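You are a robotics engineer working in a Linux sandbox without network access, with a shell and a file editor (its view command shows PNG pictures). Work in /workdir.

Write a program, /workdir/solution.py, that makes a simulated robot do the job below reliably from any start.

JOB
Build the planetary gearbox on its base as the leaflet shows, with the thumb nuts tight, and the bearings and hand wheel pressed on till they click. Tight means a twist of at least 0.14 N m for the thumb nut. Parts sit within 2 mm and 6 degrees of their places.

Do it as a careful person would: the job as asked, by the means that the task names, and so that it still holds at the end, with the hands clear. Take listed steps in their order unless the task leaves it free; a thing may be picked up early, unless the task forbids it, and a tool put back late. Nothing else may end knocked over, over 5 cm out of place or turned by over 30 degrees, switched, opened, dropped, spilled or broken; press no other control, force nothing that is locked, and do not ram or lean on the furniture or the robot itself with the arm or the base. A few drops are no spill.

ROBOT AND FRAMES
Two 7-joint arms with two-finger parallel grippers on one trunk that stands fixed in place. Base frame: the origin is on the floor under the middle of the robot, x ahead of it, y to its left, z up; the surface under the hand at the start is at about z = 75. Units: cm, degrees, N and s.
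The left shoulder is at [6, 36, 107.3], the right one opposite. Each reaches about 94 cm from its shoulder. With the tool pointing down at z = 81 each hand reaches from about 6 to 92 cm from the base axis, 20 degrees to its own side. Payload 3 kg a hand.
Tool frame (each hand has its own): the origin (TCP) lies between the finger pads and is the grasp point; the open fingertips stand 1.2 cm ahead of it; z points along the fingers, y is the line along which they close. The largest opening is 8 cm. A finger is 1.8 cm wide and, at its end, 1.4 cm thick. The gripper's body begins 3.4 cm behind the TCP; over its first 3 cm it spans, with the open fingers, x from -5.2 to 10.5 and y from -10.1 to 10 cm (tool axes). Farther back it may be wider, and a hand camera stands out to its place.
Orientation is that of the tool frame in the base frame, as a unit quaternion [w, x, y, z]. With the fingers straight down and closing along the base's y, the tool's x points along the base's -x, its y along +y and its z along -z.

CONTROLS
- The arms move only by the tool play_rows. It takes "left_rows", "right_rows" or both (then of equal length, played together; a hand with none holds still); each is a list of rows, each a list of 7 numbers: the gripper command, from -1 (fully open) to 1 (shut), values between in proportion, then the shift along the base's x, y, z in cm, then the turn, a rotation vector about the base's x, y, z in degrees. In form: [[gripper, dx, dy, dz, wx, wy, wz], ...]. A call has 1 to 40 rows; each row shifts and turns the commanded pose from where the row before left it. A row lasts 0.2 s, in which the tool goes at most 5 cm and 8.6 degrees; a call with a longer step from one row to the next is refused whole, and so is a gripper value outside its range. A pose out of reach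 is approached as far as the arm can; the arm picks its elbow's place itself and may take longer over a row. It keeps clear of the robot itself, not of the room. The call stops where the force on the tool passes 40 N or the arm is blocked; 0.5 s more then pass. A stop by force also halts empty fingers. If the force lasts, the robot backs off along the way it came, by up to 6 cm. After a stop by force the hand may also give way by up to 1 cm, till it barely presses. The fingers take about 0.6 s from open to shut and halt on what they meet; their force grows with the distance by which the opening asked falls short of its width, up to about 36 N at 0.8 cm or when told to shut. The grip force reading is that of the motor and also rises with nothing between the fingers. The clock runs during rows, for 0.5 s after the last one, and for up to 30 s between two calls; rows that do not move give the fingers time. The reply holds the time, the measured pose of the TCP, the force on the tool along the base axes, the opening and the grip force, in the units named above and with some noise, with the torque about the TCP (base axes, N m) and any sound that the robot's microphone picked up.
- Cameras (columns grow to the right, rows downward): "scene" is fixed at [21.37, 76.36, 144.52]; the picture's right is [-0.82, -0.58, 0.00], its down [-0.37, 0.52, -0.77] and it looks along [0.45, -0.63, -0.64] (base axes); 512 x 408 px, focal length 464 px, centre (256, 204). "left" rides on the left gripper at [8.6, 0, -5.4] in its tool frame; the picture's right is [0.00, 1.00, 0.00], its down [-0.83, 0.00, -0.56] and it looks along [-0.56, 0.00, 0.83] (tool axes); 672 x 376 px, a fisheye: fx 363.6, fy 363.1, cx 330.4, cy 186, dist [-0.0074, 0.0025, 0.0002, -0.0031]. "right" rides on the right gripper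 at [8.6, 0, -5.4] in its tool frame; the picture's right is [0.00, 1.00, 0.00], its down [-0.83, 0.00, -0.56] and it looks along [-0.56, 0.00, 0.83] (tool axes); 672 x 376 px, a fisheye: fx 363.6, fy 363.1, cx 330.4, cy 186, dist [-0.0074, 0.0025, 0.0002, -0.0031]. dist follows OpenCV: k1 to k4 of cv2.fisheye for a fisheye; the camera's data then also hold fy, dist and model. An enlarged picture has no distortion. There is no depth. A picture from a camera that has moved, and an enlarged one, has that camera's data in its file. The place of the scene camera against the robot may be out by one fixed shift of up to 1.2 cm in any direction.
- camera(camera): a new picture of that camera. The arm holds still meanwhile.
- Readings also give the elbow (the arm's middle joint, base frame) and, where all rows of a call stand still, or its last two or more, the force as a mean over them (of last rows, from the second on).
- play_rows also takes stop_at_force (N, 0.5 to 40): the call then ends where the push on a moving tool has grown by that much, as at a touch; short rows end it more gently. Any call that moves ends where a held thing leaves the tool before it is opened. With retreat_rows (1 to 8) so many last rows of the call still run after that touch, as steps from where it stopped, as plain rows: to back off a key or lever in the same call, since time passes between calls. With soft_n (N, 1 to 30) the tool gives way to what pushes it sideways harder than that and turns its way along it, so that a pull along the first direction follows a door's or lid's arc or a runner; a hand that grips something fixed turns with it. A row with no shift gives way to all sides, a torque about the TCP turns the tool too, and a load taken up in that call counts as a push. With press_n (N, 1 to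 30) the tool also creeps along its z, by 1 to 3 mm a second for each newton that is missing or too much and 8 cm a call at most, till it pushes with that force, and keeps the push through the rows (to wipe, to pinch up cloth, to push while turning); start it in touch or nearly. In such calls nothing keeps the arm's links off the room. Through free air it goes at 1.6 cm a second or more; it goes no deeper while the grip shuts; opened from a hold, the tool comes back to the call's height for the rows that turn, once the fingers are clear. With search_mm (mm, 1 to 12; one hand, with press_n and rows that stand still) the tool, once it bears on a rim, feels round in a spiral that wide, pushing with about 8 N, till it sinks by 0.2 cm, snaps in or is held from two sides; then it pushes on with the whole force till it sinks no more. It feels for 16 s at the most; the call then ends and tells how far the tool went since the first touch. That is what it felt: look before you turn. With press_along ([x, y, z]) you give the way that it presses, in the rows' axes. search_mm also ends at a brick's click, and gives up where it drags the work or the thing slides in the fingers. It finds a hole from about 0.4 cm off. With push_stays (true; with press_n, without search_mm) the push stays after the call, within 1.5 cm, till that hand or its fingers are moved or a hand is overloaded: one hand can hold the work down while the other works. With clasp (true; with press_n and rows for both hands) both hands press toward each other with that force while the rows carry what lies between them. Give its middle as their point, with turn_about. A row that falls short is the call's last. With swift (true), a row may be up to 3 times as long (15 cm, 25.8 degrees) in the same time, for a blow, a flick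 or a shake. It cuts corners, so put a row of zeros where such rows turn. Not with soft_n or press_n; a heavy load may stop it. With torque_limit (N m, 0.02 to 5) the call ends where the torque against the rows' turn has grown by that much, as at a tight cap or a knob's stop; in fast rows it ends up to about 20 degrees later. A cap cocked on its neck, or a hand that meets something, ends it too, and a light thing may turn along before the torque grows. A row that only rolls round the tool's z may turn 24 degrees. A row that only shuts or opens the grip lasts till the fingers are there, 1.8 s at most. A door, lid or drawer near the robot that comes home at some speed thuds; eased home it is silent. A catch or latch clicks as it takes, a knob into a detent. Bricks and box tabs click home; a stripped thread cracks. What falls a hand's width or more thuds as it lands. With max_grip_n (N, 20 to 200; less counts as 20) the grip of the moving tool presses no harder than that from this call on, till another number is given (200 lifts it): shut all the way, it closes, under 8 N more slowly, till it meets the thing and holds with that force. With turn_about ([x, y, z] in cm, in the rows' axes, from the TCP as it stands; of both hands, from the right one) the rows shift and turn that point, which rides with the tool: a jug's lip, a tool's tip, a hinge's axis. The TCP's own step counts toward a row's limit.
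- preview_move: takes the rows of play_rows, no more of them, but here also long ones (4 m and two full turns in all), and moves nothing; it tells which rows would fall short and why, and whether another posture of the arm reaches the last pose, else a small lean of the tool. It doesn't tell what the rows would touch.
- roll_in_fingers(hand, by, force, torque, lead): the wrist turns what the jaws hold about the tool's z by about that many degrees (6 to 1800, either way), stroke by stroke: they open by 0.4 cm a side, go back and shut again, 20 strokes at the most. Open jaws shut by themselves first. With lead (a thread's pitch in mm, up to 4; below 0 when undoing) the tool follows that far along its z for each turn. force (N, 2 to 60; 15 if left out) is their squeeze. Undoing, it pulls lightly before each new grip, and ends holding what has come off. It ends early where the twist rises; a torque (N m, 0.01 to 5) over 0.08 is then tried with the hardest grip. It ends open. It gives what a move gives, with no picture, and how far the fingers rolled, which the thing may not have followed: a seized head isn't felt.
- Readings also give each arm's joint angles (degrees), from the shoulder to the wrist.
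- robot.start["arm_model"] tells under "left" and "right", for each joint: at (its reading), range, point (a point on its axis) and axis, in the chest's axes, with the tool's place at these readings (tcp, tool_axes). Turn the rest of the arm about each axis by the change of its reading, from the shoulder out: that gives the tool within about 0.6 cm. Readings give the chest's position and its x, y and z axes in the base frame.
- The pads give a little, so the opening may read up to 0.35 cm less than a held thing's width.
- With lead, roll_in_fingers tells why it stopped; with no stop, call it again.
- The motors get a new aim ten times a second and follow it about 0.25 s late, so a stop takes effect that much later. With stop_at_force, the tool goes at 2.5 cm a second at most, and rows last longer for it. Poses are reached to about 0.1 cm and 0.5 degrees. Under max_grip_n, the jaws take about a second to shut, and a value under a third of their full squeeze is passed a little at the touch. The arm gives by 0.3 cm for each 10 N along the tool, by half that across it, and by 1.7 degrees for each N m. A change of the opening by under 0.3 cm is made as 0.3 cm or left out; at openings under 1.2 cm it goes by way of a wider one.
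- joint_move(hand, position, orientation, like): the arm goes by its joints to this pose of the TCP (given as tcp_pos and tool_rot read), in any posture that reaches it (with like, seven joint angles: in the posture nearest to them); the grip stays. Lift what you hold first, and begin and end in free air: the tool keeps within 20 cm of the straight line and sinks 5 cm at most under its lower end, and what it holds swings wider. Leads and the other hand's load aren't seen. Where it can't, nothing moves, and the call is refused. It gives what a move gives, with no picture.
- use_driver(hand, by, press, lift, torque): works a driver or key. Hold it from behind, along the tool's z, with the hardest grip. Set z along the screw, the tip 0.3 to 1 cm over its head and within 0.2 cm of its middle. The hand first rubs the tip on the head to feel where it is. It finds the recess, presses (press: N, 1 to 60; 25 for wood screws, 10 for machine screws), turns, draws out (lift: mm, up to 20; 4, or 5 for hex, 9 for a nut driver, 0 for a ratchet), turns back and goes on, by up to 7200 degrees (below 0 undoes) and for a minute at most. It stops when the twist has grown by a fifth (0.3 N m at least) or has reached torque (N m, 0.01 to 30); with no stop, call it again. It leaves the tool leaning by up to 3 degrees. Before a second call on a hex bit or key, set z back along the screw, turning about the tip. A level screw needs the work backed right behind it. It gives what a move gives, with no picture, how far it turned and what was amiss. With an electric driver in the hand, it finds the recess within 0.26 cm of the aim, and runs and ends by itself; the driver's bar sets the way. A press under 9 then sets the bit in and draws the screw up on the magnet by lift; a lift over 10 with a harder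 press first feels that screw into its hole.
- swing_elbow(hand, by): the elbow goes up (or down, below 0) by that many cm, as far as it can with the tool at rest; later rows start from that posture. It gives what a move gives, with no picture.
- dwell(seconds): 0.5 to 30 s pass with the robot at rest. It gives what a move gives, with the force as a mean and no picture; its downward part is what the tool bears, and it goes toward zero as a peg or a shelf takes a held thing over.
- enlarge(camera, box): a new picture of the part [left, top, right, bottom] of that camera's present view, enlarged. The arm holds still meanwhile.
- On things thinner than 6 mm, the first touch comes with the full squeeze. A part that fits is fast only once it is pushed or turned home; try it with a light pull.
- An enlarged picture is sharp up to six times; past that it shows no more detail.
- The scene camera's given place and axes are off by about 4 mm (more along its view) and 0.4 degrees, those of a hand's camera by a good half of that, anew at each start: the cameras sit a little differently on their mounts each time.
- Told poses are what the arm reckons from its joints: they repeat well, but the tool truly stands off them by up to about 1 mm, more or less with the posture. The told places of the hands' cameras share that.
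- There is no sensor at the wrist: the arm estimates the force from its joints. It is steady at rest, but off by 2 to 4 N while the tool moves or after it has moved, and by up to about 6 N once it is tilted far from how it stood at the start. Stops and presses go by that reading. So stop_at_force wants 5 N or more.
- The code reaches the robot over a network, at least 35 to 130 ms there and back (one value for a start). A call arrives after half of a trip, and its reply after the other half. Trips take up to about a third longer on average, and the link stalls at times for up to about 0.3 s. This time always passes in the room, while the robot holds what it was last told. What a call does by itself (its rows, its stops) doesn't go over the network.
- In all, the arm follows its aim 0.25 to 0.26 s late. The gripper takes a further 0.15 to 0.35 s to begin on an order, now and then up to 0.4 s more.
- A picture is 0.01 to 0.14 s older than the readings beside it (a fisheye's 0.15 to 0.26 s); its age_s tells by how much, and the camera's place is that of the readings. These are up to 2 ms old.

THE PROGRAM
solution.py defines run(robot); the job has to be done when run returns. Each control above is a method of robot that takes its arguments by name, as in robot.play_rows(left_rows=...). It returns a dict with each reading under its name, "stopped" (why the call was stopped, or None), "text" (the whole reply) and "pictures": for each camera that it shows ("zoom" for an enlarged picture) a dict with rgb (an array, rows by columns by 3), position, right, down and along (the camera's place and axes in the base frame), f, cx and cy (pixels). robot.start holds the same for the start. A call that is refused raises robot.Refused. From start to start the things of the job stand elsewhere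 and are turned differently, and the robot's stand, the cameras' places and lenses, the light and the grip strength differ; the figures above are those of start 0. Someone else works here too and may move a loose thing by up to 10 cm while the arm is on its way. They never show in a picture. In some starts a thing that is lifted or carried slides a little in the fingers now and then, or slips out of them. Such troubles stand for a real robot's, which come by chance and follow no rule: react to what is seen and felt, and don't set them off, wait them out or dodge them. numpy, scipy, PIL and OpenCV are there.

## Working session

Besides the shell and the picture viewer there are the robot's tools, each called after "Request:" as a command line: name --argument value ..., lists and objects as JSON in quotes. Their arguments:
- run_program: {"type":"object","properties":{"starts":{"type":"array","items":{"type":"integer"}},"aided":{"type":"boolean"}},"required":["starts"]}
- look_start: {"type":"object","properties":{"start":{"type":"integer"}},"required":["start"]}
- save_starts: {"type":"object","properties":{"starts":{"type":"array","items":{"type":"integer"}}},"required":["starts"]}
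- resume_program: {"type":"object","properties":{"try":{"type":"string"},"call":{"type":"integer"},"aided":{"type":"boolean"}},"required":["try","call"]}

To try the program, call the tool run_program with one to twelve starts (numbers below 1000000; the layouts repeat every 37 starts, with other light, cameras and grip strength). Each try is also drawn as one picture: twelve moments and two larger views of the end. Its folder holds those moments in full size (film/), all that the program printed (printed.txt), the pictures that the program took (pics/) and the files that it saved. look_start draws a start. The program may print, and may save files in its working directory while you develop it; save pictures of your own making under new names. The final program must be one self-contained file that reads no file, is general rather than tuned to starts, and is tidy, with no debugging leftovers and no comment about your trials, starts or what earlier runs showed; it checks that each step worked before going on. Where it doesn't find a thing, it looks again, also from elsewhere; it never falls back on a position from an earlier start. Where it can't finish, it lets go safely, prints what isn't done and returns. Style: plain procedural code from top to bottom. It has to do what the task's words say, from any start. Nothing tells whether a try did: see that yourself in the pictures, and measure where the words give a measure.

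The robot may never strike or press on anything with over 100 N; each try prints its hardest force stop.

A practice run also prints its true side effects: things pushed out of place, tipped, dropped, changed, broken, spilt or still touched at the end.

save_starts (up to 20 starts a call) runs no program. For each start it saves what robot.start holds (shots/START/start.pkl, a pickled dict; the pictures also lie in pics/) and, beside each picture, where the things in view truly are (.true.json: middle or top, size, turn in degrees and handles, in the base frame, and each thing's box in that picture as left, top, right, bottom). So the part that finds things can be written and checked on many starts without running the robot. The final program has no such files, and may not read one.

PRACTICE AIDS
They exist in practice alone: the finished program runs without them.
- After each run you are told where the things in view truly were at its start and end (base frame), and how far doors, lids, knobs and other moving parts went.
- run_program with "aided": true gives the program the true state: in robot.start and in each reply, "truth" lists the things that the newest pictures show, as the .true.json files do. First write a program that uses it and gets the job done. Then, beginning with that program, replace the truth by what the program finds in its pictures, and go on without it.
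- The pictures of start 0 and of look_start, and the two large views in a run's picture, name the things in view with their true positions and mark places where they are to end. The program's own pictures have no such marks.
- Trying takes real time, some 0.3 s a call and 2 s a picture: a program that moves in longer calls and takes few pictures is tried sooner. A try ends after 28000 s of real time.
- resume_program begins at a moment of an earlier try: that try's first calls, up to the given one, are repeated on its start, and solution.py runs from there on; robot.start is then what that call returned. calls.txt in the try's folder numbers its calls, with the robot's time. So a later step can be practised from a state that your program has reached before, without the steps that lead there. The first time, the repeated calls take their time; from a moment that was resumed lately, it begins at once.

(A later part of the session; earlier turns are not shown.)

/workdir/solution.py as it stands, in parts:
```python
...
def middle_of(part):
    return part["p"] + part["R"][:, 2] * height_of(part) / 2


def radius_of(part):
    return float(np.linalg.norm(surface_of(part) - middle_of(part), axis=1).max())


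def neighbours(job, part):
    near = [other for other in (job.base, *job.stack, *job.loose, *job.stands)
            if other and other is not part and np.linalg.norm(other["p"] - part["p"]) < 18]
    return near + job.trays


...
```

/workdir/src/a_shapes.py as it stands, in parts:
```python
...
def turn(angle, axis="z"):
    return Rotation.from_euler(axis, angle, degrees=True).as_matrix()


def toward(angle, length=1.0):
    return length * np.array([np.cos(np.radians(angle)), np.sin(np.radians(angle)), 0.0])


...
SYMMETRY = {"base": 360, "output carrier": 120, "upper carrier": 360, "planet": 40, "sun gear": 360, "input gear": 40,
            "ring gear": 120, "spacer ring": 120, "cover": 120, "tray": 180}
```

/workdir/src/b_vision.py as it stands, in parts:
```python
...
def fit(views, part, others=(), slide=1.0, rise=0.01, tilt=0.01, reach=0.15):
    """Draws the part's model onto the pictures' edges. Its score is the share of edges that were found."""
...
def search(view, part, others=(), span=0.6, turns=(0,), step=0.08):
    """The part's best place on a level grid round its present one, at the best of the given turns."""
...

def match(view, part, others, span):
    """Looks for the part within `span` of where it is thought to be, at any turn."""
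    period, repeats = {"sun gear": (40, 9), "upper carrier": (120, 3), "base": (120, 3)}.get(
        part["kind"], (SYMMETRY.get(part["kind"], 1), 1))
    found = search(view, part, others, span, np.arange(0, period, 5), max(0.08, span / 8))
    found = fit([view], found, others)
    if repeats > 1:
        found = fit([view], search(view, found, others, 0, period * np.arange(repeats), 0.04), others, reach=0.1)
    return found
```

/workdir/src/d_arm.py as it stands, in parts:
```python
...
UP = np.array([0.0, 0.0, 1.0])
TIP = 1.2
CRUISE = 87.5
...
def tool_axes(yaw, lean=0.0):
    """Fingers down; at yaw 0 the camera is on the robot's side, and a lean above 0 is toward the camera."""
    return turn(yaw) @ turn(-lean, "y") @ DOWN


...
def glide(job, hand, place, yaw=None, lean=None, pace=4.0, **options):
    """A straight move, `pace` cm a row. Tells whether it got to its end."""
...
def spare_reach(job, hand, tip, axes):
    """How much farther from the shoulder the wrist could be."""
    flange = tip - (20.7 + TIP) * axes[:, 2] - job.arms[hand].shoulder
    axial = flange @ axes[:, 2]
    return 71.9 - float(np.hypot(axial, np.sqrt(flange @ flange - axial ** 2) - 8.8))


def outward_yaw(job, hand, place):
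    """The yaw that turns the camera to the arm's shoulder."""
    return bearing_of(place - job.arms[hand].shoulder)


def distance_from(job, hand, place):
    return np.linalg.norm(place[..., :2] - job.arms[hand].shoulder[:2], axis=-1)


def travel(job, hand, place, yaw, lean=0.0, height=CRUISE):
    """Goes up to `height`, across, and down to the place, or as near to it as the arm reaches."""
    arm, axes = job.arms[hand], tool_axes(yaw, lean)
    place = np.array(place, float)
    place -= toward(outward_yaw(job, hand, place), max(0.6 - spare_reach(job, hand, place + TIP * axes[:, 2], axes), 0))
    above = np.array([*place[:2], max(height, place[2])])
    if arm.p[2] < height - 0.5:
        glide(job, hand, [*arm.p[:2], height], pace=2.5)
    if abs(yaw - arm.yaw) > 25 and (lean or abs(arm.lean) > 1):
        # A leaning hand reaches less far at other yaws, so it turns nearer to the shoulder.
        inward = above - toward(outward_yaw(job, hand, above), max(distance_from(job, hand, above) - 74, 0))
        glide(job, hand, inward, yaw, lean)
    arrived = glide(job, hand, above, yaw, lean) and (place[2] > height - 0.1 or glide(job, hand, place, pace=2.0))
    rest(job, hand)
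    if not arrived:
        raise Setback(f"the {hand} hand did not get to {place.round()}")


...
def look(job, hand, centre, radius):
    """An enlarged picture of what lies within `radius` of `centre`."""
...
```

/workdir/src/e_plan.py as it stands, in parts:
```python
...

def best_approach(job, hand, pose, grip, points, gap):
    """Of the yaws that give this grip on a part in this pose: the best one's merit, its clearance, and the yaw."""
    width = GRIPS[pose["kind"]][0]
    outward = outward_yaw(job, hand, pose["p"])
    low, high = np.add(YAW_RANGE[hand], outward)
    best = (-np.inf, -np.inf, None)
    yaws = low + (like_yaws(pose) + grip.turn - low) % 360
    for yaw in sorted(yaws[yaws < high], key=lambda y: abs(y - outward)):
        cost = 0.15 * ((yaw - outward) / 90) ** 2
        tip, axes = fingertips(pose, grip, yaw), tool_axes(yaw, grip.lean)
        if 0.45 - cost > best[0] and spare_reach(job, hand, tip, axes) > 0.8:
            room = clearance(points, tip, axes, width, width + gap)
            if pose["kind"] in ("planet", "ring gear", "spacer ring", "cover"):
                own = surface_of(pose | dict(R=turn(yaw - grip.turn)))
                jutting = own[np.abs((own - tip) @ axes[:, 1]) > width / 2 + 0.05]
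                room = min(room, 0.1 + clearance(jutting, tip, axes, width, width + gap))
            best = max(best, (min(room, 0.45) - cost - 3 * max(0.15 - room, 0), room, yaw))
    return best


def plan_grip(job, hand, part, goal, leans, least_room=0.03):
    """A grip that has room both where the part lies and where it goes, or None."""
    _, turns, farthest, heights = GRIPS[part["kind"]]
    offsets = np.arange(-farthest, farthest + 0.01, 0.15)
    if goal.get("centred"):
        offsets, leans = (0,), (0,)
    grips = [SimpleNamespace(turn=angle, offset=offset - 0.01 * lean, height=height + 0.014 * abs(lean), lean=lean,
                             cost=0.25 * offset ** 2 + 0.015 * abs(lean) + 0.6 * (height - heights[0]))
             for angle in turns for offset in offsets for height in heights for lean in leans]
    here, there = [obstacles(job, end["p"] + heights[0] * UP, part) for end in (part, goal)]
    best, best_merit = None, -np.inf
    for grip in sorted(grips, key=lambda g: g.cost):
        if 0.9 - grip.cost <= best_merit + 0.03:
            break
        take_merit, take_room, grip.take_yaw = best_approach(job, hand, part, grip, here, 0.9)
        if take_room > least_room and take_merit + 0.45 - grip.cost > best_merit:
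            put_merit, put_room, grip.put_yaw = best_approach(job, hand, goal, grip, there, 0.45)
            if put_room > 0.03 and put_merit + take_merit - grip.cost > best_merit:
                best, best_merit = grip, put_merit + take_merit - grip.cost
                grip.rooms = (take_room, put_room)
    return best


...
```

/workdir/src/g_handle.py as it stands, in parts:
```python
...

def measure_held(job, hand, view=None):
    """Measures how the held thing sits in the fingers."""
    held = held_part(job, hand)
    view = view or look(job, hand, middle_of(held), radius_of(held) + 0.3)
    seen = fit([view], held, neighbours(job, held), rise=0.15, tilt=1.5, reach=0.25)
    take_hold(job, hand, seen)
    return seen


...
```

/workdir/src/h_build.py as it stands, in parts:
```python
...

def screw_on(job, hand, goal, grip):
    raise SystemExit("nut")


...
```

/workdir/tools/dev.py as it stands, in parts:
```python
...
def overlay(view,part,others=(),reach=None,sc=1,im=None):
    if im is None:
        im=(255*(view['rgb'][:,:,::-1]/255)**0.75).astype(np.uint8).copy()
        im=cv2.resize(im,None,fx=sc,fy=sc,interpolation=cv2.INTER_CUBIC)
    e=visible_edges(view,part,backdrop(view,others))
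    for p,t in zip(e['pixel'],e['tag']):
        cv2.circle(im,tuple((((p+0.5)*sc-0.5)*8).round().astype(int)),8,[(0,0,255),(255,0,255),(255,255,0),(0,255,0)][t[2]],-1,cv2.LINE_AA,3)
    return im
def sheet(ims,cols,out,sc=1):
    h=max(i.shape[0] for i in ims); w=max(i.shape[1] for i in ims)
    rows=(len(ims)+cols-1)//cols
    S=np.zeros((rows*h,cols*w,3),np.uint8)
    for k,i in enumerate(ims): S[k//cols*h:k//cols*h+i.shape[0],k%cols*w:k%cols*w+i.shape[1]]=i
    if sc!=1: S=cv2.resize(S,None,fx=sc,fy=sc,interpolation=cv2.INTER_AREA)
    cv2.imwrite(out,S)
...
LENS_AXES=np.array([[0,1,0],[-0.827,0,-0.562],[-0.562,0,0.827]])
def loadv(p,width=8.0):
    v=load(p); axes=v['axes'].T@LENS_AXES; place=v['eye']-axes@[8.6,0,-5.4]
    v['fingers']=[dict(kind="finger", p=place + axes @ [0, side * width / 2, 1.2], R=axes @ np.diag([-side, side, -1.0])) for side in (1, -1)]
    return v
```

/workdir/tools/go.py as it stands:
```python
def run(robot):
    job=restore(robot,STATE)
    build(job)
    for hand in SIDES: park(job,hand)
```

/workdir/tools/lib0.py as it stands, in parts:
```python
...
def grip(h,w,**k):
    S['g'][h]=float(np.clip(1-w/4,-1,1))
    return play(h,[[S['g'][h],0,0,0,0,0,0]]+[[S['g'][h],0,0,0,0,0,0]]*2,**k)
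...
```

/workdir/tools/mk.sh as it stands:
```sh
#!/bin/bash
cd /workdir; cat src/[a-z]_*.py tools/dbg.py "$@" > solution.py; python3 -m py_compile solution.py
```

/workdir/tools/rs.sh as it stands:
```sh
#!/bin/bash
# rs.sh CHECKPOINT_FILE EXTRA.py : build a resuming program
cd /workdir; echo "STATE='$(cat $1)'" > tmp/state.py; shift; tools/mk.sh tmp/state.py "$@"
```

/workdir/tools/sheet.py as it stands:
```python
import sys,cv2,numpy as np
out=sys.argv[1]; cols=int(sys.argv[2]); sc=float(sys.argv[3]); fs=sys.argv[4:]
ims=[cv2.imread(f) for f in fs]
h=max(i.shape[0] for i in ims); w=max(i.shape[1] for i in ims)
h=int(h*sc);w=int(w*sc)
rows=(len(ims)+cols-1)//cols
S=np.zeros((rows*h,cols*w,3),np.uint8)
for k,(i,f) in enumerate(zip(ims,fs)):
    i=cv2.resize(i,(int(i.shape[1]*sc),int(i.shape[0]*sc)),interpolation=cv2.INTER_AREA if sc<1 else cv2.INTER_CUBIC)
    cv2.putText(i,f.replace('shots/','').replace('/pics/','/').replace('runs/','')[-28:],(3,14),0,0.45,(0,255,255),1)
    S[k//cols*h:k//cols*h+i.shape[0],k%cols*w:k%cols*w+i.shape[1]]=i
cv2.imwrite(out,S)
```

View /workdir/tmp/s.png

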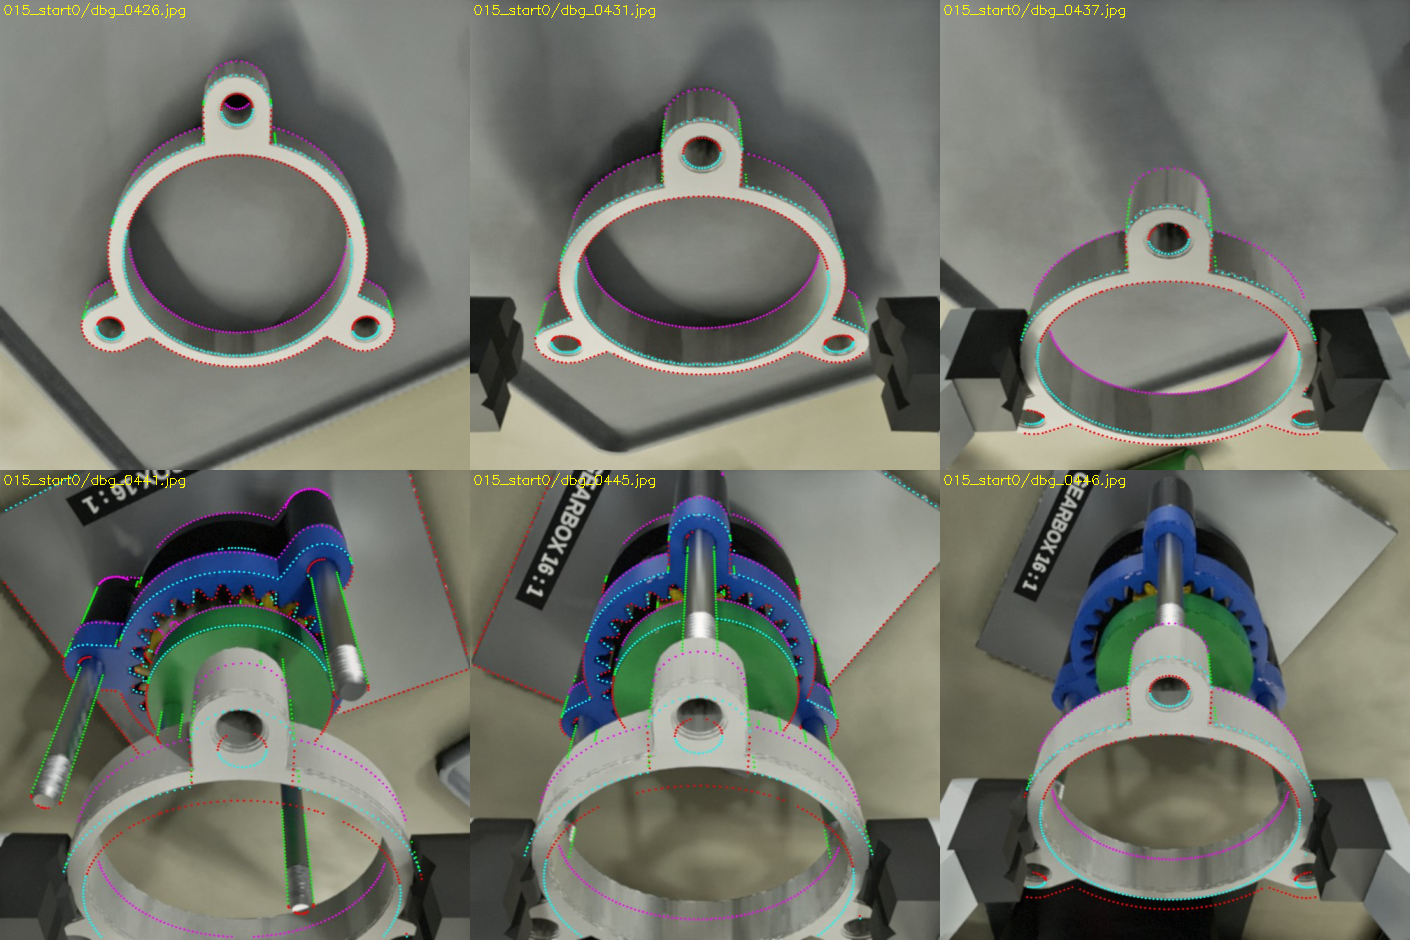

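```bash
cd /workdir && cat tools/dev.py; ls runs/015_start0/pics | tail -8; sed -n '436,447p' runs/015_start0/calls.txt | cut -c1-200; ls runs/015_start0/pics | wc -l; tail -c 600 runs/015_start0/pics/$(ls runs/015_start0/pics | grep json | tail -1)
```

```text
import json,sys,glob
for f in ['a_shapes','b_vision','c_detect']:
    exec(open(f'/workdir/src/{f}.py').read())
def load(p):
    j=json.load(open(p[:-4]+'.json'))
    A=np.array([j['right'],j['down'],j['along']]); U,_,V=np.linalg.svd(A)
    return dict(rgb=cv2.imread(p)[:,:,::-1].copy(),eye=np.array(j['position'],float),axes=U@V,f=j['f'],centre=np.array([j['cx'],j['cy']])-0.5,gradients={},name=p,fingers=[],carried=[])
def overlay(view,part,others=(),reach=None,sc=1,im=None):
    if im is None:
        im=(255*(view['rgb'][:,:,::-1]/255)**0.75).astype(np.uint8).copy()
        im=cv2.resize(im,None,fx=sc,fy=sc,interpolation=cv2.INTER_CUBIC)
    e=visible_edges(view,part,backdrop(view,others))
    for p,t in zip(e['pixel'],e['tag']):
        cv2.circle(im,tuple((((p+0.5)*sc-0.5)*8).round().astype(int)),8,[(0,0,255),(255,0,255),(255,255,0),(0,255,0)][t[2]],-1,cv2.LINE_AA,3)
    return im
def sheet(ims,cols,out,sc=1):
    h=max(i.shape[0] for i in ims); w=max(i.shape[1] for i in ims)
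    rows=(len(ims)+cols-1)//cols
    S=np.zeros((rows*h,cols*w,3),np.uint8)
    for k,i in enumerate(ims): S[k//cols*h:k//cols*h+i.shape[0],k%cols*w:k%cols*w+i.shape[1]]=i
    if sc!=1: S=cv2.resize(S,None,fx=sc,fy=sc,interpolation=cv2.INTER_AREA)
    cv2.imwrite(out,S)
def loadm(p,mount):
    v=load(p); mount=np.array(mount); A=v['axes']
    return v|dict(eye=v['eye']+mount[:3]@A,axes=A@Rotation.from_rotvec(mount[3:]@A,degrees=True).as_matrix().T)
LENS_AXES=np.array([[0,1,0],[-0.827,0,-0.562],[-0.562,0,0.827]])
def loadv(p,width=8.0):
    v=load(p); axes=v['axes'].T@LENS_AXES; place=v['eye']-axes@[8.6,0,-5.4]
    v['fingers']=[dict(kind="finger", p=place + axes @ [0, side * width / 2, 1.2], R=axes @ np.diag([-side, side, -1.0])) for side in (1, -1)]
    return v
479_zoom.json
479_zoom.png
483_zoom.json
483_zoom.png
488_zoom.json
488_zoom.png
489_zoom.json
489_zoom.png
436 706.3 s dwell
437 706.4 s enlarge
438 708.4 s play_rows
439 711.6 s play_rows
440 712.7 s dwell
441 712.8 s enlarge
442 716.0 s play_rows
443 716.8 s play_rows
444 717.9 s dwell
445 718.0 s enlarge
446 719.0 s enlarge
447 720.0 s play_rows
174
{"position": [69.77, 14.75, 91.39], "right": [-0.0683, 0.9977, 0.0022], "down": [0.8256, 0.0553, 0.5616], "along": [0.5602, 0.0402, -0.8274], "f": 703.5, "cx": 334.3, "cy": 229.6, "age_s": 0.242}
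```

```bash
cd /workdir && df -h . | tail -1; du -sh runs; grep mount runs/015_start0/printed.txt; cat > tools/e9.py <<'EOF'
exec(open('/workdir/tools/dev.py').read())
import re,time
m=[l for l in open('runs/015_start0/printed.txt') if l.startswith('mount left')][0]
mount=np.array(re.findall(r'-?\d+\.\d*',m),float)
ims=[]
for n in (479,483,488,489):
    v=loadv(f'runs/015_start0/pics/{n}_zoom.png',5.83); A=v['axes']
    axes=A.T@LENS_AXES; place=v['eye']-axes@[8.6,0,-5.4]
    v=v|dict(eye=v['eye']+mount[:3]@A,axes=A@Rotation.from_rotvec(mount[3:]@A,degrees=True).as_matrix().T)
    best=None
    t=time.time()
    res=[]
    for dx in (-0.9,-0.6,-0.3,0,0.3):
      for dz in (0.6,0.9,1.2,1.45,1.7,2.0):
        for tilt in (0,):
            part=dict(kind='spacer ring',p=place+axes@[-0.3+dx+0.3,0,dz],R=axes@turn(tilt,'y')@np.diag([-1,1,-1.])@turn(60))
            r=fit([v],part,(),rise=0.5,tilt=5,reach=0.25)
            res.append((r['score'],(r['p']-place)@axes,Rotation.from_matrix(axes.T@r['R']@turn(-60)@np.diag([-1,1,-1.])).as_rotvec(degrees=True),r))
    res.sort(key=lambda r:-r[0])
    for r in res[:2]: print(n,round(r[0],2),r[1].round(2),r[2].round(1))
    ims.append(overlay(v,res[0][3]))
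sheet(ims,2,'tmp/s.png',0.8)
EOF
python3 tools/e9.py
```

```text
/dev/vda        252G  2.0G   80G   3% /
472M	runs
mount right [ 0.083  0.02  -0.081 -0.     0.     0.038]
mount left [ 0.107 -0.213 -0.17  -0.025 -0.05  -0.005]
479 0.81 [-0.23  0.03  1.48] [0.1 0.3 0.3]
479 0.81 [-0.23  0.03  1.48] [0.1 0.3 0.3]
483 0.82 [-0.22  0.03  1.87] [ 0.   0.4 -0. ]
483 0.82 [-0.22  0.03  1.87] [ 0.   0.4 -0. ]
488 0.77 [-0.21  0.03  1.87] [0.  0.6 0. ]
488 0.77 [-0.21  0.03  1.87] [0.  0.6 0. ]
489 0.72 [-0.23  0.02  1.86] [ 0.1 -0.1  0. ]
489 0.72 [-0.23  0.02  1.86] [ 0.1 -0.1  0. ]
```

View /workdir/tmp/s.png

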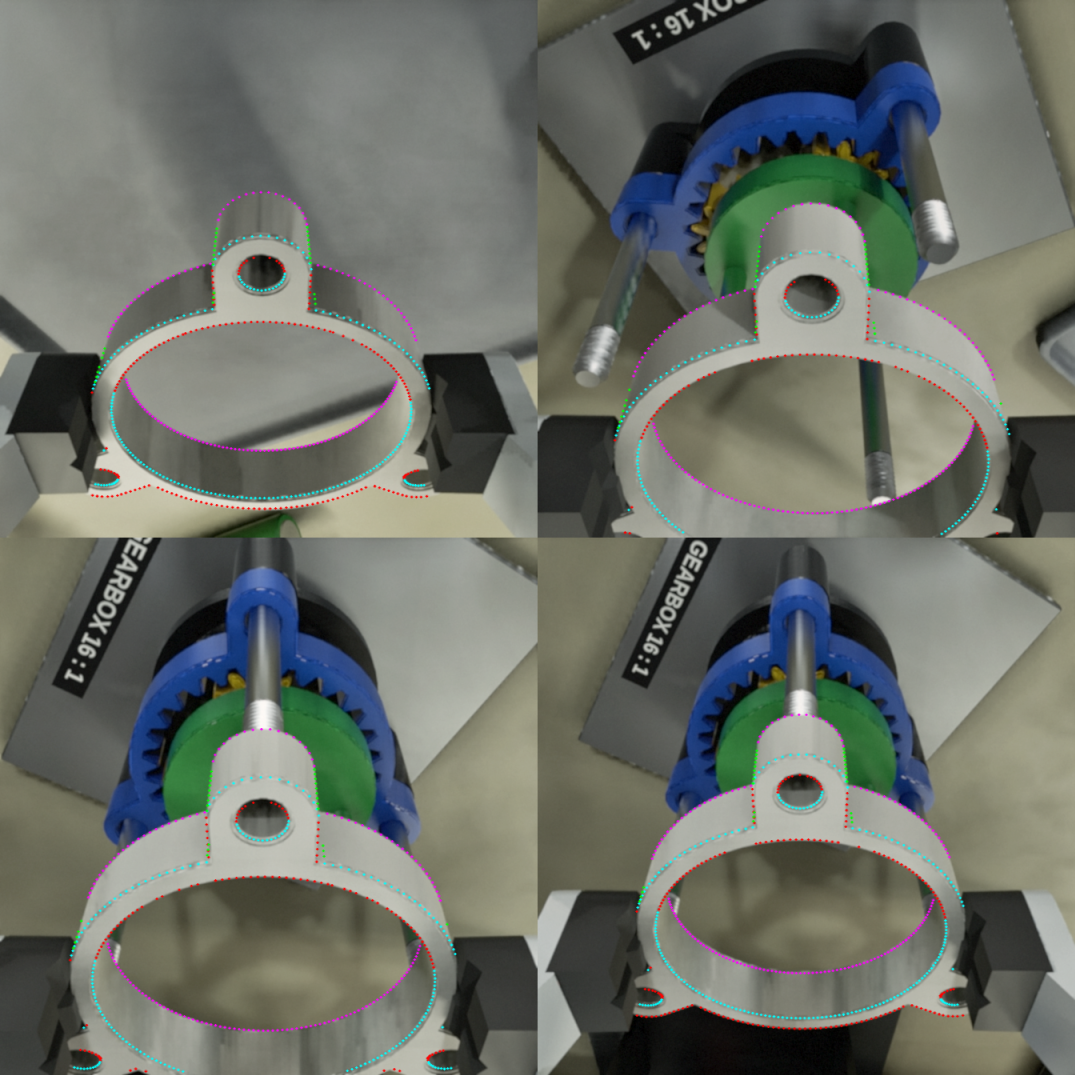

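```bash
cd /workdir && python3 - <<'EOF'
import re
def sub(f,a,b):
    s=open(f).read(); assert s.count(a)==1,(f,a,s.count(a)); open(f,'w').write(s.replace(a,b))
sub('src/b_vision.py','''def match(view, part, others, span):
    """Looks for the part within `span` of where it is thought to be, at any turn."""
    period, repeats = {"sun gear": (40, 9), "upper carrier": (120, 3), "base": (120, 3)}.get(
        part["kind"], (SYMMETRY.get(part["kind"], 1), 1))
    found = search(view, part, others, span, np.arange(0, period, 5), max(0.08, span / 8))
    found = fit([view], found, others)
    if repeats > 1:
        found = fit([view], search(view, found, others, 0, period * np.arange(repeats), 0.04), others, reach=0.1)
    return found
''','''def likeliest_turn(view, part, others):
    """Teeth, pins and studs look alike at several turns; the square that goes with them tells which one it is."""
    if part["kind"] not in LOOKALIKE:
        return part
    trials = [part | dict(R=part["R"] @ turn(angle)) for angle in range(0, 360, LOOKALIKE[part["kind"]])]
    best = max(trials, key=lambda trial: search(view, trial, others, 0, step=0.03)["score"])
    return fit([view], best, others, reach=0.1)


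def match(view, part, others, span):
    """Looks for the part within `span` of where it is thought to be, at any turn."""
    period = LOOKALIKE.get(part["kind"], SYMMETRY.get(part["kind"], 1))
    found = search(view, part, others, span, np.arange(0, period, 5), max(0.08, span / 8))
    return likeliest_turn(view, fit([view], found, others), others)
''')
s=open('src/a_shapes.py').read()
open('src/a_shapes.py','w').write(s+'LOOKALIKE = {"base": 120, "upper carrier": 120, "sun gear": 40}\n')
sub('src/d_arm.py','''def travel(job, hand, place, yaw, lean=0.0, height=CRUISE):
    """Goes up to `height`, across, and down to the place, or as near to it as the arm reaches."""
    arm, axes = job.arms[hand], tool_axes(yaw, lean)
    place = np.array(place, float)
    place -= toward(outward_yaw(job, hand, place), max(0.6 - spare_reach(job, hand, place + TIP * axes[:, 2], axes), 0))
    above = np.array([*place[:2], max(height, place[2])])
    if arm.p[2] < height - 0.5:
        glide(job, hand, [*arm.p[:2], height], pace=2.5)
    if abs(yaw - arm.yaw) > 25 and (lean or abs(arm.lean) > 1):
        # A leaning hand reaches less far at other yaws, so it turns nearer to the shoulder.
        inward = above - toward(outward_yaw(job, hand, above), max(distance_from(job, hand, above) - 74, 0))
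        glide(job, hand, inward, yaw, lean)
    arrived = glide(job, hand, above, yaw, lean) and (place[2] > height - 0.1 or glide(job, hand, place, pace=2.0))
''','''def within_reach(job, hand, place, yaw, lean):
    """The place, drawn toward the shoulder as far as the arm needs."""
    axes = tool_axes(yaw, lean)
    return place - toward(outward_yaw(job, hand, place), max(0.6 - spare_reach(job, hand, place + TIP * axes[:, 2], axes), 0))


def travel(job, hand, place, yaw, lean=0.0, height=CRUISE):
    """Goes up to `height`, across, and down to the place, or as near to it as the arm reaches."""
    arm, place = job.arms[hand], within_reach(job, hand, np.array(place, float), yaw, lean)
    if arm.p[2] < height - 0.5:
        glide(job, hand, within_reach(job, hand, np.array([*arm.p[:2], height]), arm.yaw, arm.lean), pace=2.5)
    above = within_reach(job, hand, np.array([*place[:2], max(height, place[2])]), yaw, lean)
    way = np.linspace([*arm.p, arm.yaw, arm.lean], [*above, yaw, lean], 12)
    # A leaning hand reaches less far at other yaws, so it may have to turn nearer to the shoulder.
    short = max(np.linalg.norm(within_reach(job, hand, point[:3], *point[3:]) - point[:3]) for point in way[1:-1])
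    if short > 0.3:
        for point in way[[0, -1]]:
            inward = toward(outward_yaw(job, hand, point[:3]), max(distance_from(job, hand, point) - 72, 0))
            glide(job, hand, point[:3] - inward, *point[3:])
    arrived = glide(job, hand, above, yaw, lean) and (place[2] > height - 0.1 or glide(job, hand, place, pace=2.0))
''')
sub('src/g_handle.py','''    seen = fit([view], held, neighbours(job, held), rise=0.15, tilt=1.5, reach=0.25)
''','''    others = neighbours(job, held)
    trials = [fit([view], held | dict(p=held["p"] - sag * UP), others, rise=0.15, tilt=1.5, reach=0.25) for sag in (0, 0.3, 0.6, 0.9)]
    seen = max(trials, key=lambda trial: trial["score"])
''')
sub('src/g_handle.py','''def measure_held(job, hand, view=None):''','''def measure_held(job, hand):''')
sub('src/g_handle.py','''    view = view or look(job, hand, middle_of(held), radius_of(held) + 0.3)''','''    view = look(job, hand, middle_of(held) - 0.2 * UP, radius_of(held) + 0.5)''')
sub('src/h_build.py','''def screw_on(job, hand, goal, grip):
    raise SystemExit("nut")
''','''def screw_on(job, hand, goal, grip):
    raise SystemExit("nut")
''')
EOF
tools/rs.sh runs/015_start6/cp_15.txt tools/go.py; wc solution.py
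```

```text
 1404  8576 98998 solution.py
```

Request:
resume_program --try "runs/015_start6" --call 733

```text
start 6: the program crashed; ended at 1161 s after 24 calls; force stops 0; side effects: gb bearing1 is still touched; picture: runs/016_start6/film.png
truly, at the start (base frame, cm): gearbox base middle [80.5, 5.0, 79.4], turned 1.0 degrees; output carrier middle [86.2, 19.5, 76.9], turned -91.0 degrees; upper carrier middle [85.8, -11.0, 76.4], turned -90.0 degrees; planet gear middle [76.5, 25.6, 76.0], turned -91.0 degrees; planet gear middle [76.4, 21.1, 76.0], turned -74.0 degrees; planet gear middle [76.4, 16.6, 76.0], turned -57.0 degrees; ring gear middle [86.2, 30.0, 76.0], turned -91.0 degrees; planet gear middle [76.0, -8.0, 76.0], turned -90.0 degrees; planet gear middle [79.6, -24.3, 76.0], turned -26.0 degrees; planet gear middle [78.7, -19.6, 76.0], turned 7.0 degrees; ring gear middle [85.7, -21.5, 76.0], turned -90.0 degrees; sun gear middle [76.6, 30.1, 76.5], turned -91.0 degrees; input gear middle [81.7, -40.1, 77.1], turned -32.0 degrees; spacer ring middle [86.4, 40.5, 76.0], turned -91.0 degrees; gearbox cover middle [85.7, -32.0, 75.9], turned -90.0 degrees; large bearing middle [76.7, 34.6, 75.8], turned -91.0 degrees
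truly, at the end (base frame, cm): gearbox base middle [75.2, 3.9, 79.4], turned -21.0 degrees; output carrier middle [75.2, 3.8, 78.0], turned -139.0 degrees; upper carrier middle [75.1, 3.9, 80.6], turned -173.0 degrees; planet gear middle [76.3, 2.6, 78.9], turned -133.0 degrees; planet gear middle [75.7, 5.4, 78.9], turned 26.0 degrees; planet gear middle [73.6, 3.5, 78.9], turned 26.0 degrees; planet gear middle [75.3, 2.3, 81.2], turned -104.0 degrees; planet gear middle [73.7, 4.5, 81.2], turned -30.0 degrees; planet gear middle [76.5, 4.9, 81.2], turned 49.0 degrees; ring gear middle [75.6, 3.4, 81.3], turned -141.0 degrees; sun gear middle [75.2, 3.9, 79.4], turned -83.0 degrees; input gear middle [75.1, 3.8, 82.7], turned -18.0 degrees; spacer ring middle [75.6, 3.3, 80.1], turned -141.0 degrees; gearbox cover middle [75.6, 3.4, 82.4], turned -141.0 degrees; large bearing middle [75.2, 3.9, 76.9], turned -43.0 degrees; large bearing middle [73.5, -18.5, 85.8], turned -31.0 degrees
=== checkpoint 15 call 733 t 1121.8 real 970
STEP 15 bearing
pick right bearing [ 93.54 -31.75  75.  ] yaw 0.0 tilt [0. 0.] s 0.73 -> [70. -3. 75.] {'turn': 0, 'offset': 0.21, 'height': 0.9, 'lean': -36, 'cost': 0.55, 'take_yaw': 180.0, 'put_yaw': -70.0, 'rooms': [0.5, 0.43]}
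  located bearing [ 93.57 -31.69  75.01] yaw 0.0 tilt [0. 0.] s 0.96 [0.03 0.05 0.01] dbg_0739
  located bearing [ 93.58 -31.75  75.03] yaw 0.0 tilt [0. 0.] s 0.97 [ 0.01 -0.06  0.02] dbg_0744
  held bearing [ 93.54 -31.73  78.  ] yaw 0.0 tilt [ 0.5 -0.2] s 0.95 moved [-0.    0.04  0.01] [ 0.1 -0.5  0.1] w 2.85 dbg_0750
  grip {'turn': 0, 'offset': 0.21, 'height': 0.9, 'lean': -36, 'cost': 0.55, 'take_yaw': 180.0, 'put_yaw': -70.0, 'rooms': [0.53, 0.43]}
    [753] >> None | right hand out of reach, approached as far as the arm can: row 19 (row 19: the arm is stretched; short by 0.7 cm and 6.0 degrees)
    [755] >> None | right hand out of reach, approached as far as the arm can: row 2 (row 2: the arm is stretched; short by 0.5 cm and 4.0 degrees)
Setback: the right hand did not get to [70. -3. 79.]
held
```

```bash
cd /workdir && ls runs/016_start6 && tail -26 runs/016_start6/calls.txt | cut -c1-250 && tail -12 runs/016_start6/printed.txt | cut -c1-250; grep -n "def travel" -A18 src/d_arm.py
```

```text
calls.txt
cp_15.txt
dbg_0739.jpg
dbg_0744.jpg
dbg_0750.jpg
film
film.png
pics
printed.txt
solution.py
732 1121.7 s dwell
733 1121.8 s enlarge
734 1125.2 s play_rows
735 1126.4 s play_rows
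736 1131.4 s play_rows
737 1133.4 s play_rows
738 1134.5 s dwell
739 1134.6 s enlarge
740 1136.9 s play_rows
741 1137.7 s play_rows
742 1139.9 s play_rows
743 1141.0 s dwell
744 1141.1 s enlarge
745 1142.5 s play_rows
746 1143.6 s play_rows
747 1145.2 s play_rows
748 1147.0 s play_rows
749 1148.1 s dwell
750 1148.2 s enlarge
751 1150.6 s play_rows
752 1152.6 s play_rows
753 1157.0 s play_rows
754 1158.1 s dwell
755 1159.1 s play_rows
756 1160.2 s dwell
757 1161.3 s dwell
=== checkpoint 15 call 733 t 1121.8 real 970
STEP 15 bearing
pick right bearing [ 93.54 -31.75  75.  ] yaw 0.0 tilt [0. 0.] s 0.73 -> [70. -3. 75.] {'turn': 0, 'offset': 0.21, 'height': 0.9, 'lean': -36, 'cost': 0.55, 'take_yaw': 180.0, 'put_yaw': -70.0, 'rooms': [0.5, 0.43]}
  located bearing [ 93.57 -31.69  75.01] yaw 0.0 tilt [0. 0.] s 0.96 [0.03 0.05 0.01] dbg_0739
  located bearing [ 93.58 -31.75  75.03] yaw 0.0 tilt [0. 0.] s 0.97 [ 0.01 -0.06  0.02] dbg_0744
  held bearing [ 93.54 -31.73  78.  ] yaw 0.0 tilt [ 0.5 -0.2] s 0.95 moved [-0.    0.04  0.01] [ 0.1 -0.5  0.1] w 2.85 dbg_0750
  grip {'turn': 0, 'offset': 0.21, 'height': 0.9, 'lean': -36, 'cost': 0.55, 'take_yaw': 180.0, 'put_yaw': -70.0, 'rooms': [0.53, 0.43]}
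    [753] >> None | right hand out of reach, approached as far as the arm can: row 19 (row 19: the arm is stretched; short by 0.7 cm and 6.0 degrees)
    [755] >> None | right hand out of reach, approached as far as the arm can: row 2 (row 2: the arm is stretched; short by 0.5 cm and 4.0 degrees)
Setback: the right hand did not get to [70. -3. 79.]
held
119:def travel(job, hand, place, yaw, lean=0.0, height=CRUISE):
120-    """Goes up to `height`, across, and down to the place, or as near to it as the arm reaches."""
121-    arm, place = job.arms[hand], within_reach(job, hand, np.array(place, float), yaw, lean)
122-    if arm.p[2] < height - 0.5:
123-        glide(job, hand, within_reach(job, hand, np.array([*arm.p[:2], height]), arm.yaw, arm.lean), pace=2.5)
124-    above = within_reach(job, hand, np.array([*place[:2], max(height, place[2])]), yaw, lean)
125-    way = np.linspace([*arm.p, arm.yaw, arm.lean], [*above, yaw, lean], 12)
126-    # A leaning hand reaches less far at other yaws, so it may have to turn nearer to the shoulder.
127-    short = max(np.linalg.norm(within_reach(job, hand, point[:3], *point[3:]) - point[:3]) for point in way[1:-1])
128-    if short > 0.3:
129-        for point in way[[0, -1]]:
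130-            inward = toward(outward_yaw(job, hand, point[:3]), max(distance_from(job, hand, point) - 72, 0))
131-            glide(job, hand, point[:3] - inward, *point[3:])
132-    arrived = glide(job, hand, above, yaw, lean) and (place[2] > height - 0.1 or glide(job, hand, place, pace=2.0))
133-    rest(job, hand)
134-    if not arrived:
135-        raise Setback(f"the {hand} hand did not get to {place.round()}")
136-
137-
```

```bash
cd /workdir && cat > tools/ed.py <<'EOF'
def sub(f,a,b):
    f='/workdir/src/'+f if '/' not in f else f
    s=open(f).read(); assert s.count(a)==1,(f,a,s.count(a)); open(f,'w').write(s.replace(a,b))
EOF
python3 - <<'EOF'
exec(open('/workdir/tools/ed.py').read())
sub('d_arm.py','''    # A leaning hand reaches less far at other yaws, so it may have to turn nearer to the shoulder.
''','''    # A leaning hand reaches less far at other yaws, so it may have to turn upright and nearer to the shoulder.
''')
sub('d_arm.py','''            inward = toward(outward_yaw(job, hand, point[:3]), max(distance_from(job, hand, point) - 72, 0))
            glide(job, hand, point[:3] - inward, *point[3:])''','''            inward = toward(outward_yaw(job, hand, point[:3]), max(distance_from(job, hand, point) - 77, 0))
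            glide(job, hand, point[:3] - inward, point[3], 0)''')
sub('e_plan.py','''def best_approach(job, hand, pose, grip, points, gap):''','''def best_approach(job, hand, pose, grip, points, gap, liked=None):''')
sub('e_plan.py','''    best = (-np.inf, -np.inf, None)
''','''    liked = outward if liked is None else liked
    best = (-np.inf, -np.inf, None)
''')
sub('e_plan.py','''key=lambda y: abs(y - outward)):
        cost = 0.15 * ((yaw - outward) / 90) ** 2''','''key=lambda y: abs(y - liked)):
        cost = 0.15 * ((yaw - liked) / 90) ** 2''')
sub('e_plan.py','''            put_merit, put_room, grip.put_yaw = best_approach(job, hand, goal, grip, there, 0.45)''','''            liked = grip.take_yaw if abs(grip.lean) > 12 else None
            put_merit, put_room, grip.put_yaw = best_approach(job, hand, goal, grip, there, 0.45, liked)''')
EOF
tools/rs.sh runs/015_start6/cp_15.txt tools/go.py; wc solution.py
```

```text
 1406  8599 99141 solution.py
```

Request:
resume_program --try "runs/015_start6" --call 733

```text
start 6: the program crashed; ended at 1287 s after 117 calls; force stops 0; side effects: gb nut1 is still touched; picture: runs/017_start6/film.png
truly, at the start (base frame, cm): gearbox base middle [80.5, 5.0, 79.4], turned 1.0 degrees; output carrier middle [86.2, 19.5, 76.9], turned -91.0 degrees; upper carrier middle [85.8, -11.0, 76.4], turned -90.0 degrees; planet gear middle [76.5, 25.6, 76.0], turned -91.0 degrees; planet gear middle [76.4, 21.1, 76.0], turned -74.0 degrees; planet gear middle [76.4, 16.6, 76.0], turned -57.0 degrees; ring gear middle [86.2, 30.0, 76.0], turned -91.0 degrees; planet gear middle [76.0, -8.0, 76.0], turned -90.0 degrees; planet gear middle [79.6, -24.3, 76.0], turned -26.0 degrees; planet gear middle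 [78.7, -19.6, 76.0], turned 7.0 degrees; ring gear middle [85.7, -21.5, 76.0], turned -90.0 degrees; sun gear middle [76.6, 30.1, 76.5], turned -91.0 degrees; input gear middle [81.7, -40.1, 77.1], turned -32.0 degrees; spacer ring middle [86.4, 40.5, 76.0], turned -91.0 degrees; gearbox cover middle [85.7, -32.0, 75.9], turned -90.0 degrees; large bearing middle [76.7, 34.6, 75.8], turned -91.0 degrees
truly, at the end (base frame, cm): gearbox base middle [75.2, 3.7, 79.4], turned -20.0 degrees; output carrier middle [75.2, 3.7, 78.0], turned -138.0 degrees; ring gear middle [75.4, 4.4, 79.0], turned -19.0 degrees; ring gear middle [75.6, 3.2, 81.3], turned -140.0 degrees; input gear middle [75.2, 3.8, 82.7], turned -16.0 degrees; spacer ring middle [75.6, 3.2, 80.1], turned -140.0 degrees; gearbox cover middle [75.6, 3.3, 82.4], turned -140.0 degrees; large bearing middle [75.2, 3.8, 82.8], turned 122.0 degrees; hand wheel middle [76.0, -35.0, 76.3], turned -90.0 degrees; thumb nut middle [76.8, 43.7, 76.1], turned -91.0 degrees; thumb nut middle [76.4, 7.3, 84.9], turned -151.0 degrees; thumb nut middle [78.2, -30.6, 76.1], turned 139.0 degrees; gear tray middle [82.4, 30.1, 75.6], turned -91.0 degrees; cover tray middle [81.8, -21.5, 75.4], turned -90.0 degrees; leaflet middle [112.6, 3.5, 91.9], turned -90.0 degrees; soldering iron cord middle [105.6, -12.8, 75.6]
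truly, parts that move: test fan turns from 0 (shut) to 360 (open) degrees: 0 at the start, 0 to 0 on the way, 0 at the end
 0.076 a -66.3 h 5.590 yaw -10.3 t 0.1 s 0.79
  SEAT bearing r 0.050 a -126.2 h 7.509 yaw 0.1 tilt 0.8 s 0.81 None
    [807] play: p [75.26  3.81 84.63] err [ 0.05  0.   -0.55] F [-3.7, -1.3, 4.9] M [0.46, -0.21, 0.06] w 1.24 t 1234.2
    [808] play: p [75.26  3.81 84.61] err [ 0.05  0.   -0.57] F [-5.3, 1.0, 11.1] M [0.47, -0.17, 0.05] w 1.24 t 1235.6
    [809] play: p [75.26  3.82 84.6 ] err [ 0.05  0.01 -0.58] F [-4.2, -0.4, 13.5] M [0.46, -0.18, 0.04] w 1.24 t 1237.0
    [810] play: p [75.25  3.82 84.59] err [ 0.04  0.01 -0.59] F [-3.3, -0.4, 16.1] M [0.39, -0.22, 0.02] w 1.24 t 1238.4
    [811] play: p [75.25  3.82 84.58] err [ 0.04  0.01 -0.6 ] F [-3.9, -0.3, 17.8] M [0.37, -0.22, 0.03] w 1.24 t 1239.9
    [812] >> None | heard: snap
    [812] play: p [75.25  3.84 84.48] err [ 0.04  0.03 -0.7 ] F [-4.9, 0.5, 19.9] M [0.4, -0.17, 0.01] w 1.24 t 1241.3
  base base [75.23  3.81 75.01] yaw 69.9 tilt [-0.  0.] s 0.75 [0.01 0.02 0.01] dbg_0817
      pla r 1.658 a 88.1 h 5.611 yaw -18.8 t 0.5 s 0.90 | inp r 0.081 a -29.9 h 5.591 yaw -9.6 t 0.1 s 0.41
  SEAT bearing r 0.019 a 120.8 h 7.444 yaw 0.2 tilt 1.7 s 0.79 None
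=== checkpoint 16 call 817 t 1246.7 real 208
STEP 16 thumb nut
pick left thumb nut [76.81 39.17 75.4 ] yaw 0.0 tilt [0. 0.] s 0.61 -> [76.5  7.2 83.7] {'turn': 0, 'offset': 0.0, 'height': 0.5, 'lean': 0, 'cost': 0.0, 'take_yaw': 0.0, 'put_yaw': -60.0, 'rooms': [0.55, 0.77]}
  located thumb nut [76.75 39.19 75.4 ] yaw 0.0 tilt [-0. -0.] s 0.90 [-0.06  0.02 -0.  ] dbg_0821
  located thumb nut [76.76 39.2  75.39] yaw -0.0 tilt [-0.  0.] s 0.81 [ 0.01  0.   -0.01] dbg_0826
  held thumb nut [76.83 39.3  78.34] yaw 0.0 tilt [0.1 0. ] s 0.63 moved [-0.04  0.1   0.02] [ 0.   0.1 -0. ] w 1.99 dbg_0832
  grip {'turn': 0, 'offset': 0.0, 'height': 0.5, 'lean': 0, 'cost': 0.0, 'take_yaw': 0.0, 'put_yaw': -60.0, 'rooms': [0.52, 0.77]}
  base base [75.23  3.79 75.04] yaw 69.8 tilt [-0. -0.] s 0.79 [ 0.   -0.01  0.03] dbg_0836
      pla r 1.658 a 88.1 h 5.611 yaw -18.8 t 0.5 s 0.90 | inp r 0.081 a -29.9 h 5.591 yaw -9.6 t 0.1 s 0.41
  base base [75.24  3.79 75.04] yaw 69.8 tilt [-0. -0.] s 0.81 [ 0.01 -0.    0.  ] dbg_0840
      pla r 1.658 a 88.1 h 5.611 yaw -18.8 t 0.5 s 0.90 | inp r 0.081 a -29.9 h 5.591 yaw -9.6 t 0.1 s 0.41
  held thumb nut [76.36  7.14 84.54] yaw -60.2 tilt [ 0.4 -0.1] s 0.87 moved [ 0.04 -0.05 -0.01] [ 0.2  0.  -0. ] w 1.99 dbg_0841
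  approach [-0.009  0.055  0.433] F [-1.5 -2.5  0.3]
=== checkpoint nut16 call 850 t 1286.6 real 263
nut
```

```bash
cd /workdir && sed -n '1,30p' runs/017_start6/printed.txt | cut -c1-220; python3 tools/sheet.py tmp/s.png 3 0.7 $(ls runs/017_start6/dbg_*.jpg | tail -9)
```

```text
=== checkpoint 15 call 733 t 1121.8 real 0
STEP 15 bearing
pick right bearing [ 93.54 -31.75  75.  ] yaw 0.0 tilt [0. 0.] s 0.73 -> [70. -3. 75.] {'turn': 0, 'offset': 0.21, 'height': 0.9, 'lean': -36, 'cost': 0.55, 'take_yaw': 180.0, 'put_yaw': 200.0, 'rooms': [0.5, 0.17]}
  located bearing [ 93.56 -31.68  75.01] yaw 0.0 tilt [0. 0.] s 0.95 [0.02 0.06 0.01] dbg_0739
  located bearing [ 93.55 -31.74  75.03] yaw 0.0 tilt [0. 0.] s 0.96 [-0.01 -0.06  0.03] dbg_0744
  held bearing [ 93.57 -31.77  78.  ] yaw -0.0 tilt [ 0.5 -0. ] s 0.94 moved [0.05 0.03 0.02] [ 0.  -0.5  0. ] w 2.85 dbg_0750
  grip {'turn': 0, 'offset': 0.21, 'height': 0.9, 'lean': -36, 'cost': 0.55, 'take_yaw': 180.0, 'put_yaw': 200.0, 'rooms': [0.52, 0.17]}
  held bearing [70.01 -3.   77.04] yaw 19.4 tilt [-0.2  1.1] s 0.91 moved [-0.02 -0.03  0.  ] [-0.3  0.2 -0.2] w 2.85 dbg_0755
  set down bearing [70.02 -2.97 75.  ] yaw 19.4 tilt [0. 0.] s 0.00
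pick left bearing [70.02 -2.97 75.  ] yaw 19.4 tilt [0. 0.] s 0.00 -> [75.1  4.  82.6] {'turn': 0, 'offset': -0.52, 'height': 0.5, 'lean': 7, 'cost': 0.16, 'take_yaw': 69.41, 'put_yaw': -11.3, 'rooms': [0.23, 0.06]}
  located bearing [69.92 -3.09 75.  ] yaw 19.4 tilt [-0. -0.] s 0.98 [-0.1  -0.12  0.  ] dbg_0766
  located bearing [69.92 -3.08 74.98] yaw 19.4 tilt [-0. -0.] s 0.96 [ 0.    0.   -0.02] dbg_0771
  held bearing [69.86 -2.99 77.73] yaw 19.4 tilt [-0.   0.1] s 0.89 moved [-0.06  0.08 -0.01] [ 0.1 -0.1 -0. ] w 2.85 dbg_0777
  grip {'turn': 0, 'offset': 0.4, 'height': 0.47, 'lean': 4.9, 'cost': 0.12, 'take_yaw': 19.41, 'put_yaw': 28.7, 'rooms': [0.1, 0.08]}
  base base [75.21  3.76 74.99] yaw 70.1 tilt [-0.  0.] s 0.67 [ 0.1  -0.22  0.01] dbg_0781
      pla r 1.650 a -30.6 h 5.617 yaw -18.7 t 0.2 s 1.00 | pla r 1.658 a 88.1 h 5.611 yaw -18.8 t 0.5 s 0.90 | inp r 0.067 a -96.1 h 5.588 yaw -7.1 t 0.1 s 0.66
  base base [75.21  3.81 74.98] yaw 70.1 tilt [-0.  0.] s 0.71 [ 0.    0.05 -0.  ] dbg_0785
      pla r 1.650 a -30.6 h 5.617 yaw -18.7 t 0.2 s 1.00 | pla r 1.658 a 88.1 h 5.611 yaw -18.8 t 0.5 s 0.90 | inp r 0.108 a -102.7 h 5.588 yaw -11.1 t 0.1 s 0.59
  held bearing [75.16  3.74 85.4 ] yaw 29.3 tilt [-0.2  0.2] s 0.79 moved [ 0.02  0.03 -0.03] [-0.1 -0.1  0. ] w 2.85 dbg_0786
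  approach [ 0.028 -0.019  2.337] F [-1.7 -0.4 -0.3]
  inserted True [ 0.006 -0.017 -0.053] F [-0.9 -1.3  1.8]
  base base [75.21  3.79 75.  ] yaw 70.0 tilt [-0.  0.] s 0.72 [-0.   -0.02  0.02] dbg_0802
      pla r 1.658 a 88.1 h 5.611 yaw -18.8 t 0.5 s 0.90 | inp r 0.076 a -66.3 h 5.590 yaw -10.3 t 0.1 s 0.79
  SEAT bearing r 0.050 a -126.2 h 7.509 yaw 0.1 tilt 0.8 s 0.81 None
    [807] play: p [75.26  3.81 84.63] err [ 0.05  0.   -0.55] F [-3.7, -1.3, 4.9] M [0.46, -0.21, 0.06] w 1.24 t 1234.2
    [808] play: p [75.26  3.81 84.61] err [ 0.05  0.   -0.57] F [-5.3, 1.0, 11.1] M [0.47, -0.17, 0.05] w 1.24 t 1235.6
    [809] play: p [75.26  3.82 84.6 ] err [ 0.05  0.01 -0.58] F [-4.2, -0.4, 13.5] M [0.46, -0.18, 0.04] w 1.24 t 1237.0
    [810] play: p [75.25  3.82 84.59] err [ 0.04  0.01 -0.59] F [-3.3, -0.4, 16.1] M [0.39, -0.22, 0.02] w 1.24 t 1238.4
    [811] play: p [75.25  3.82 84.58] err [ 0.04  0.01 -0.6 ] F [-3.9, -0.3, 17.8] M [0.37, -0.22, 0.03] w 1.24 t 1239.9
    [812] >> None | heard: snap
```

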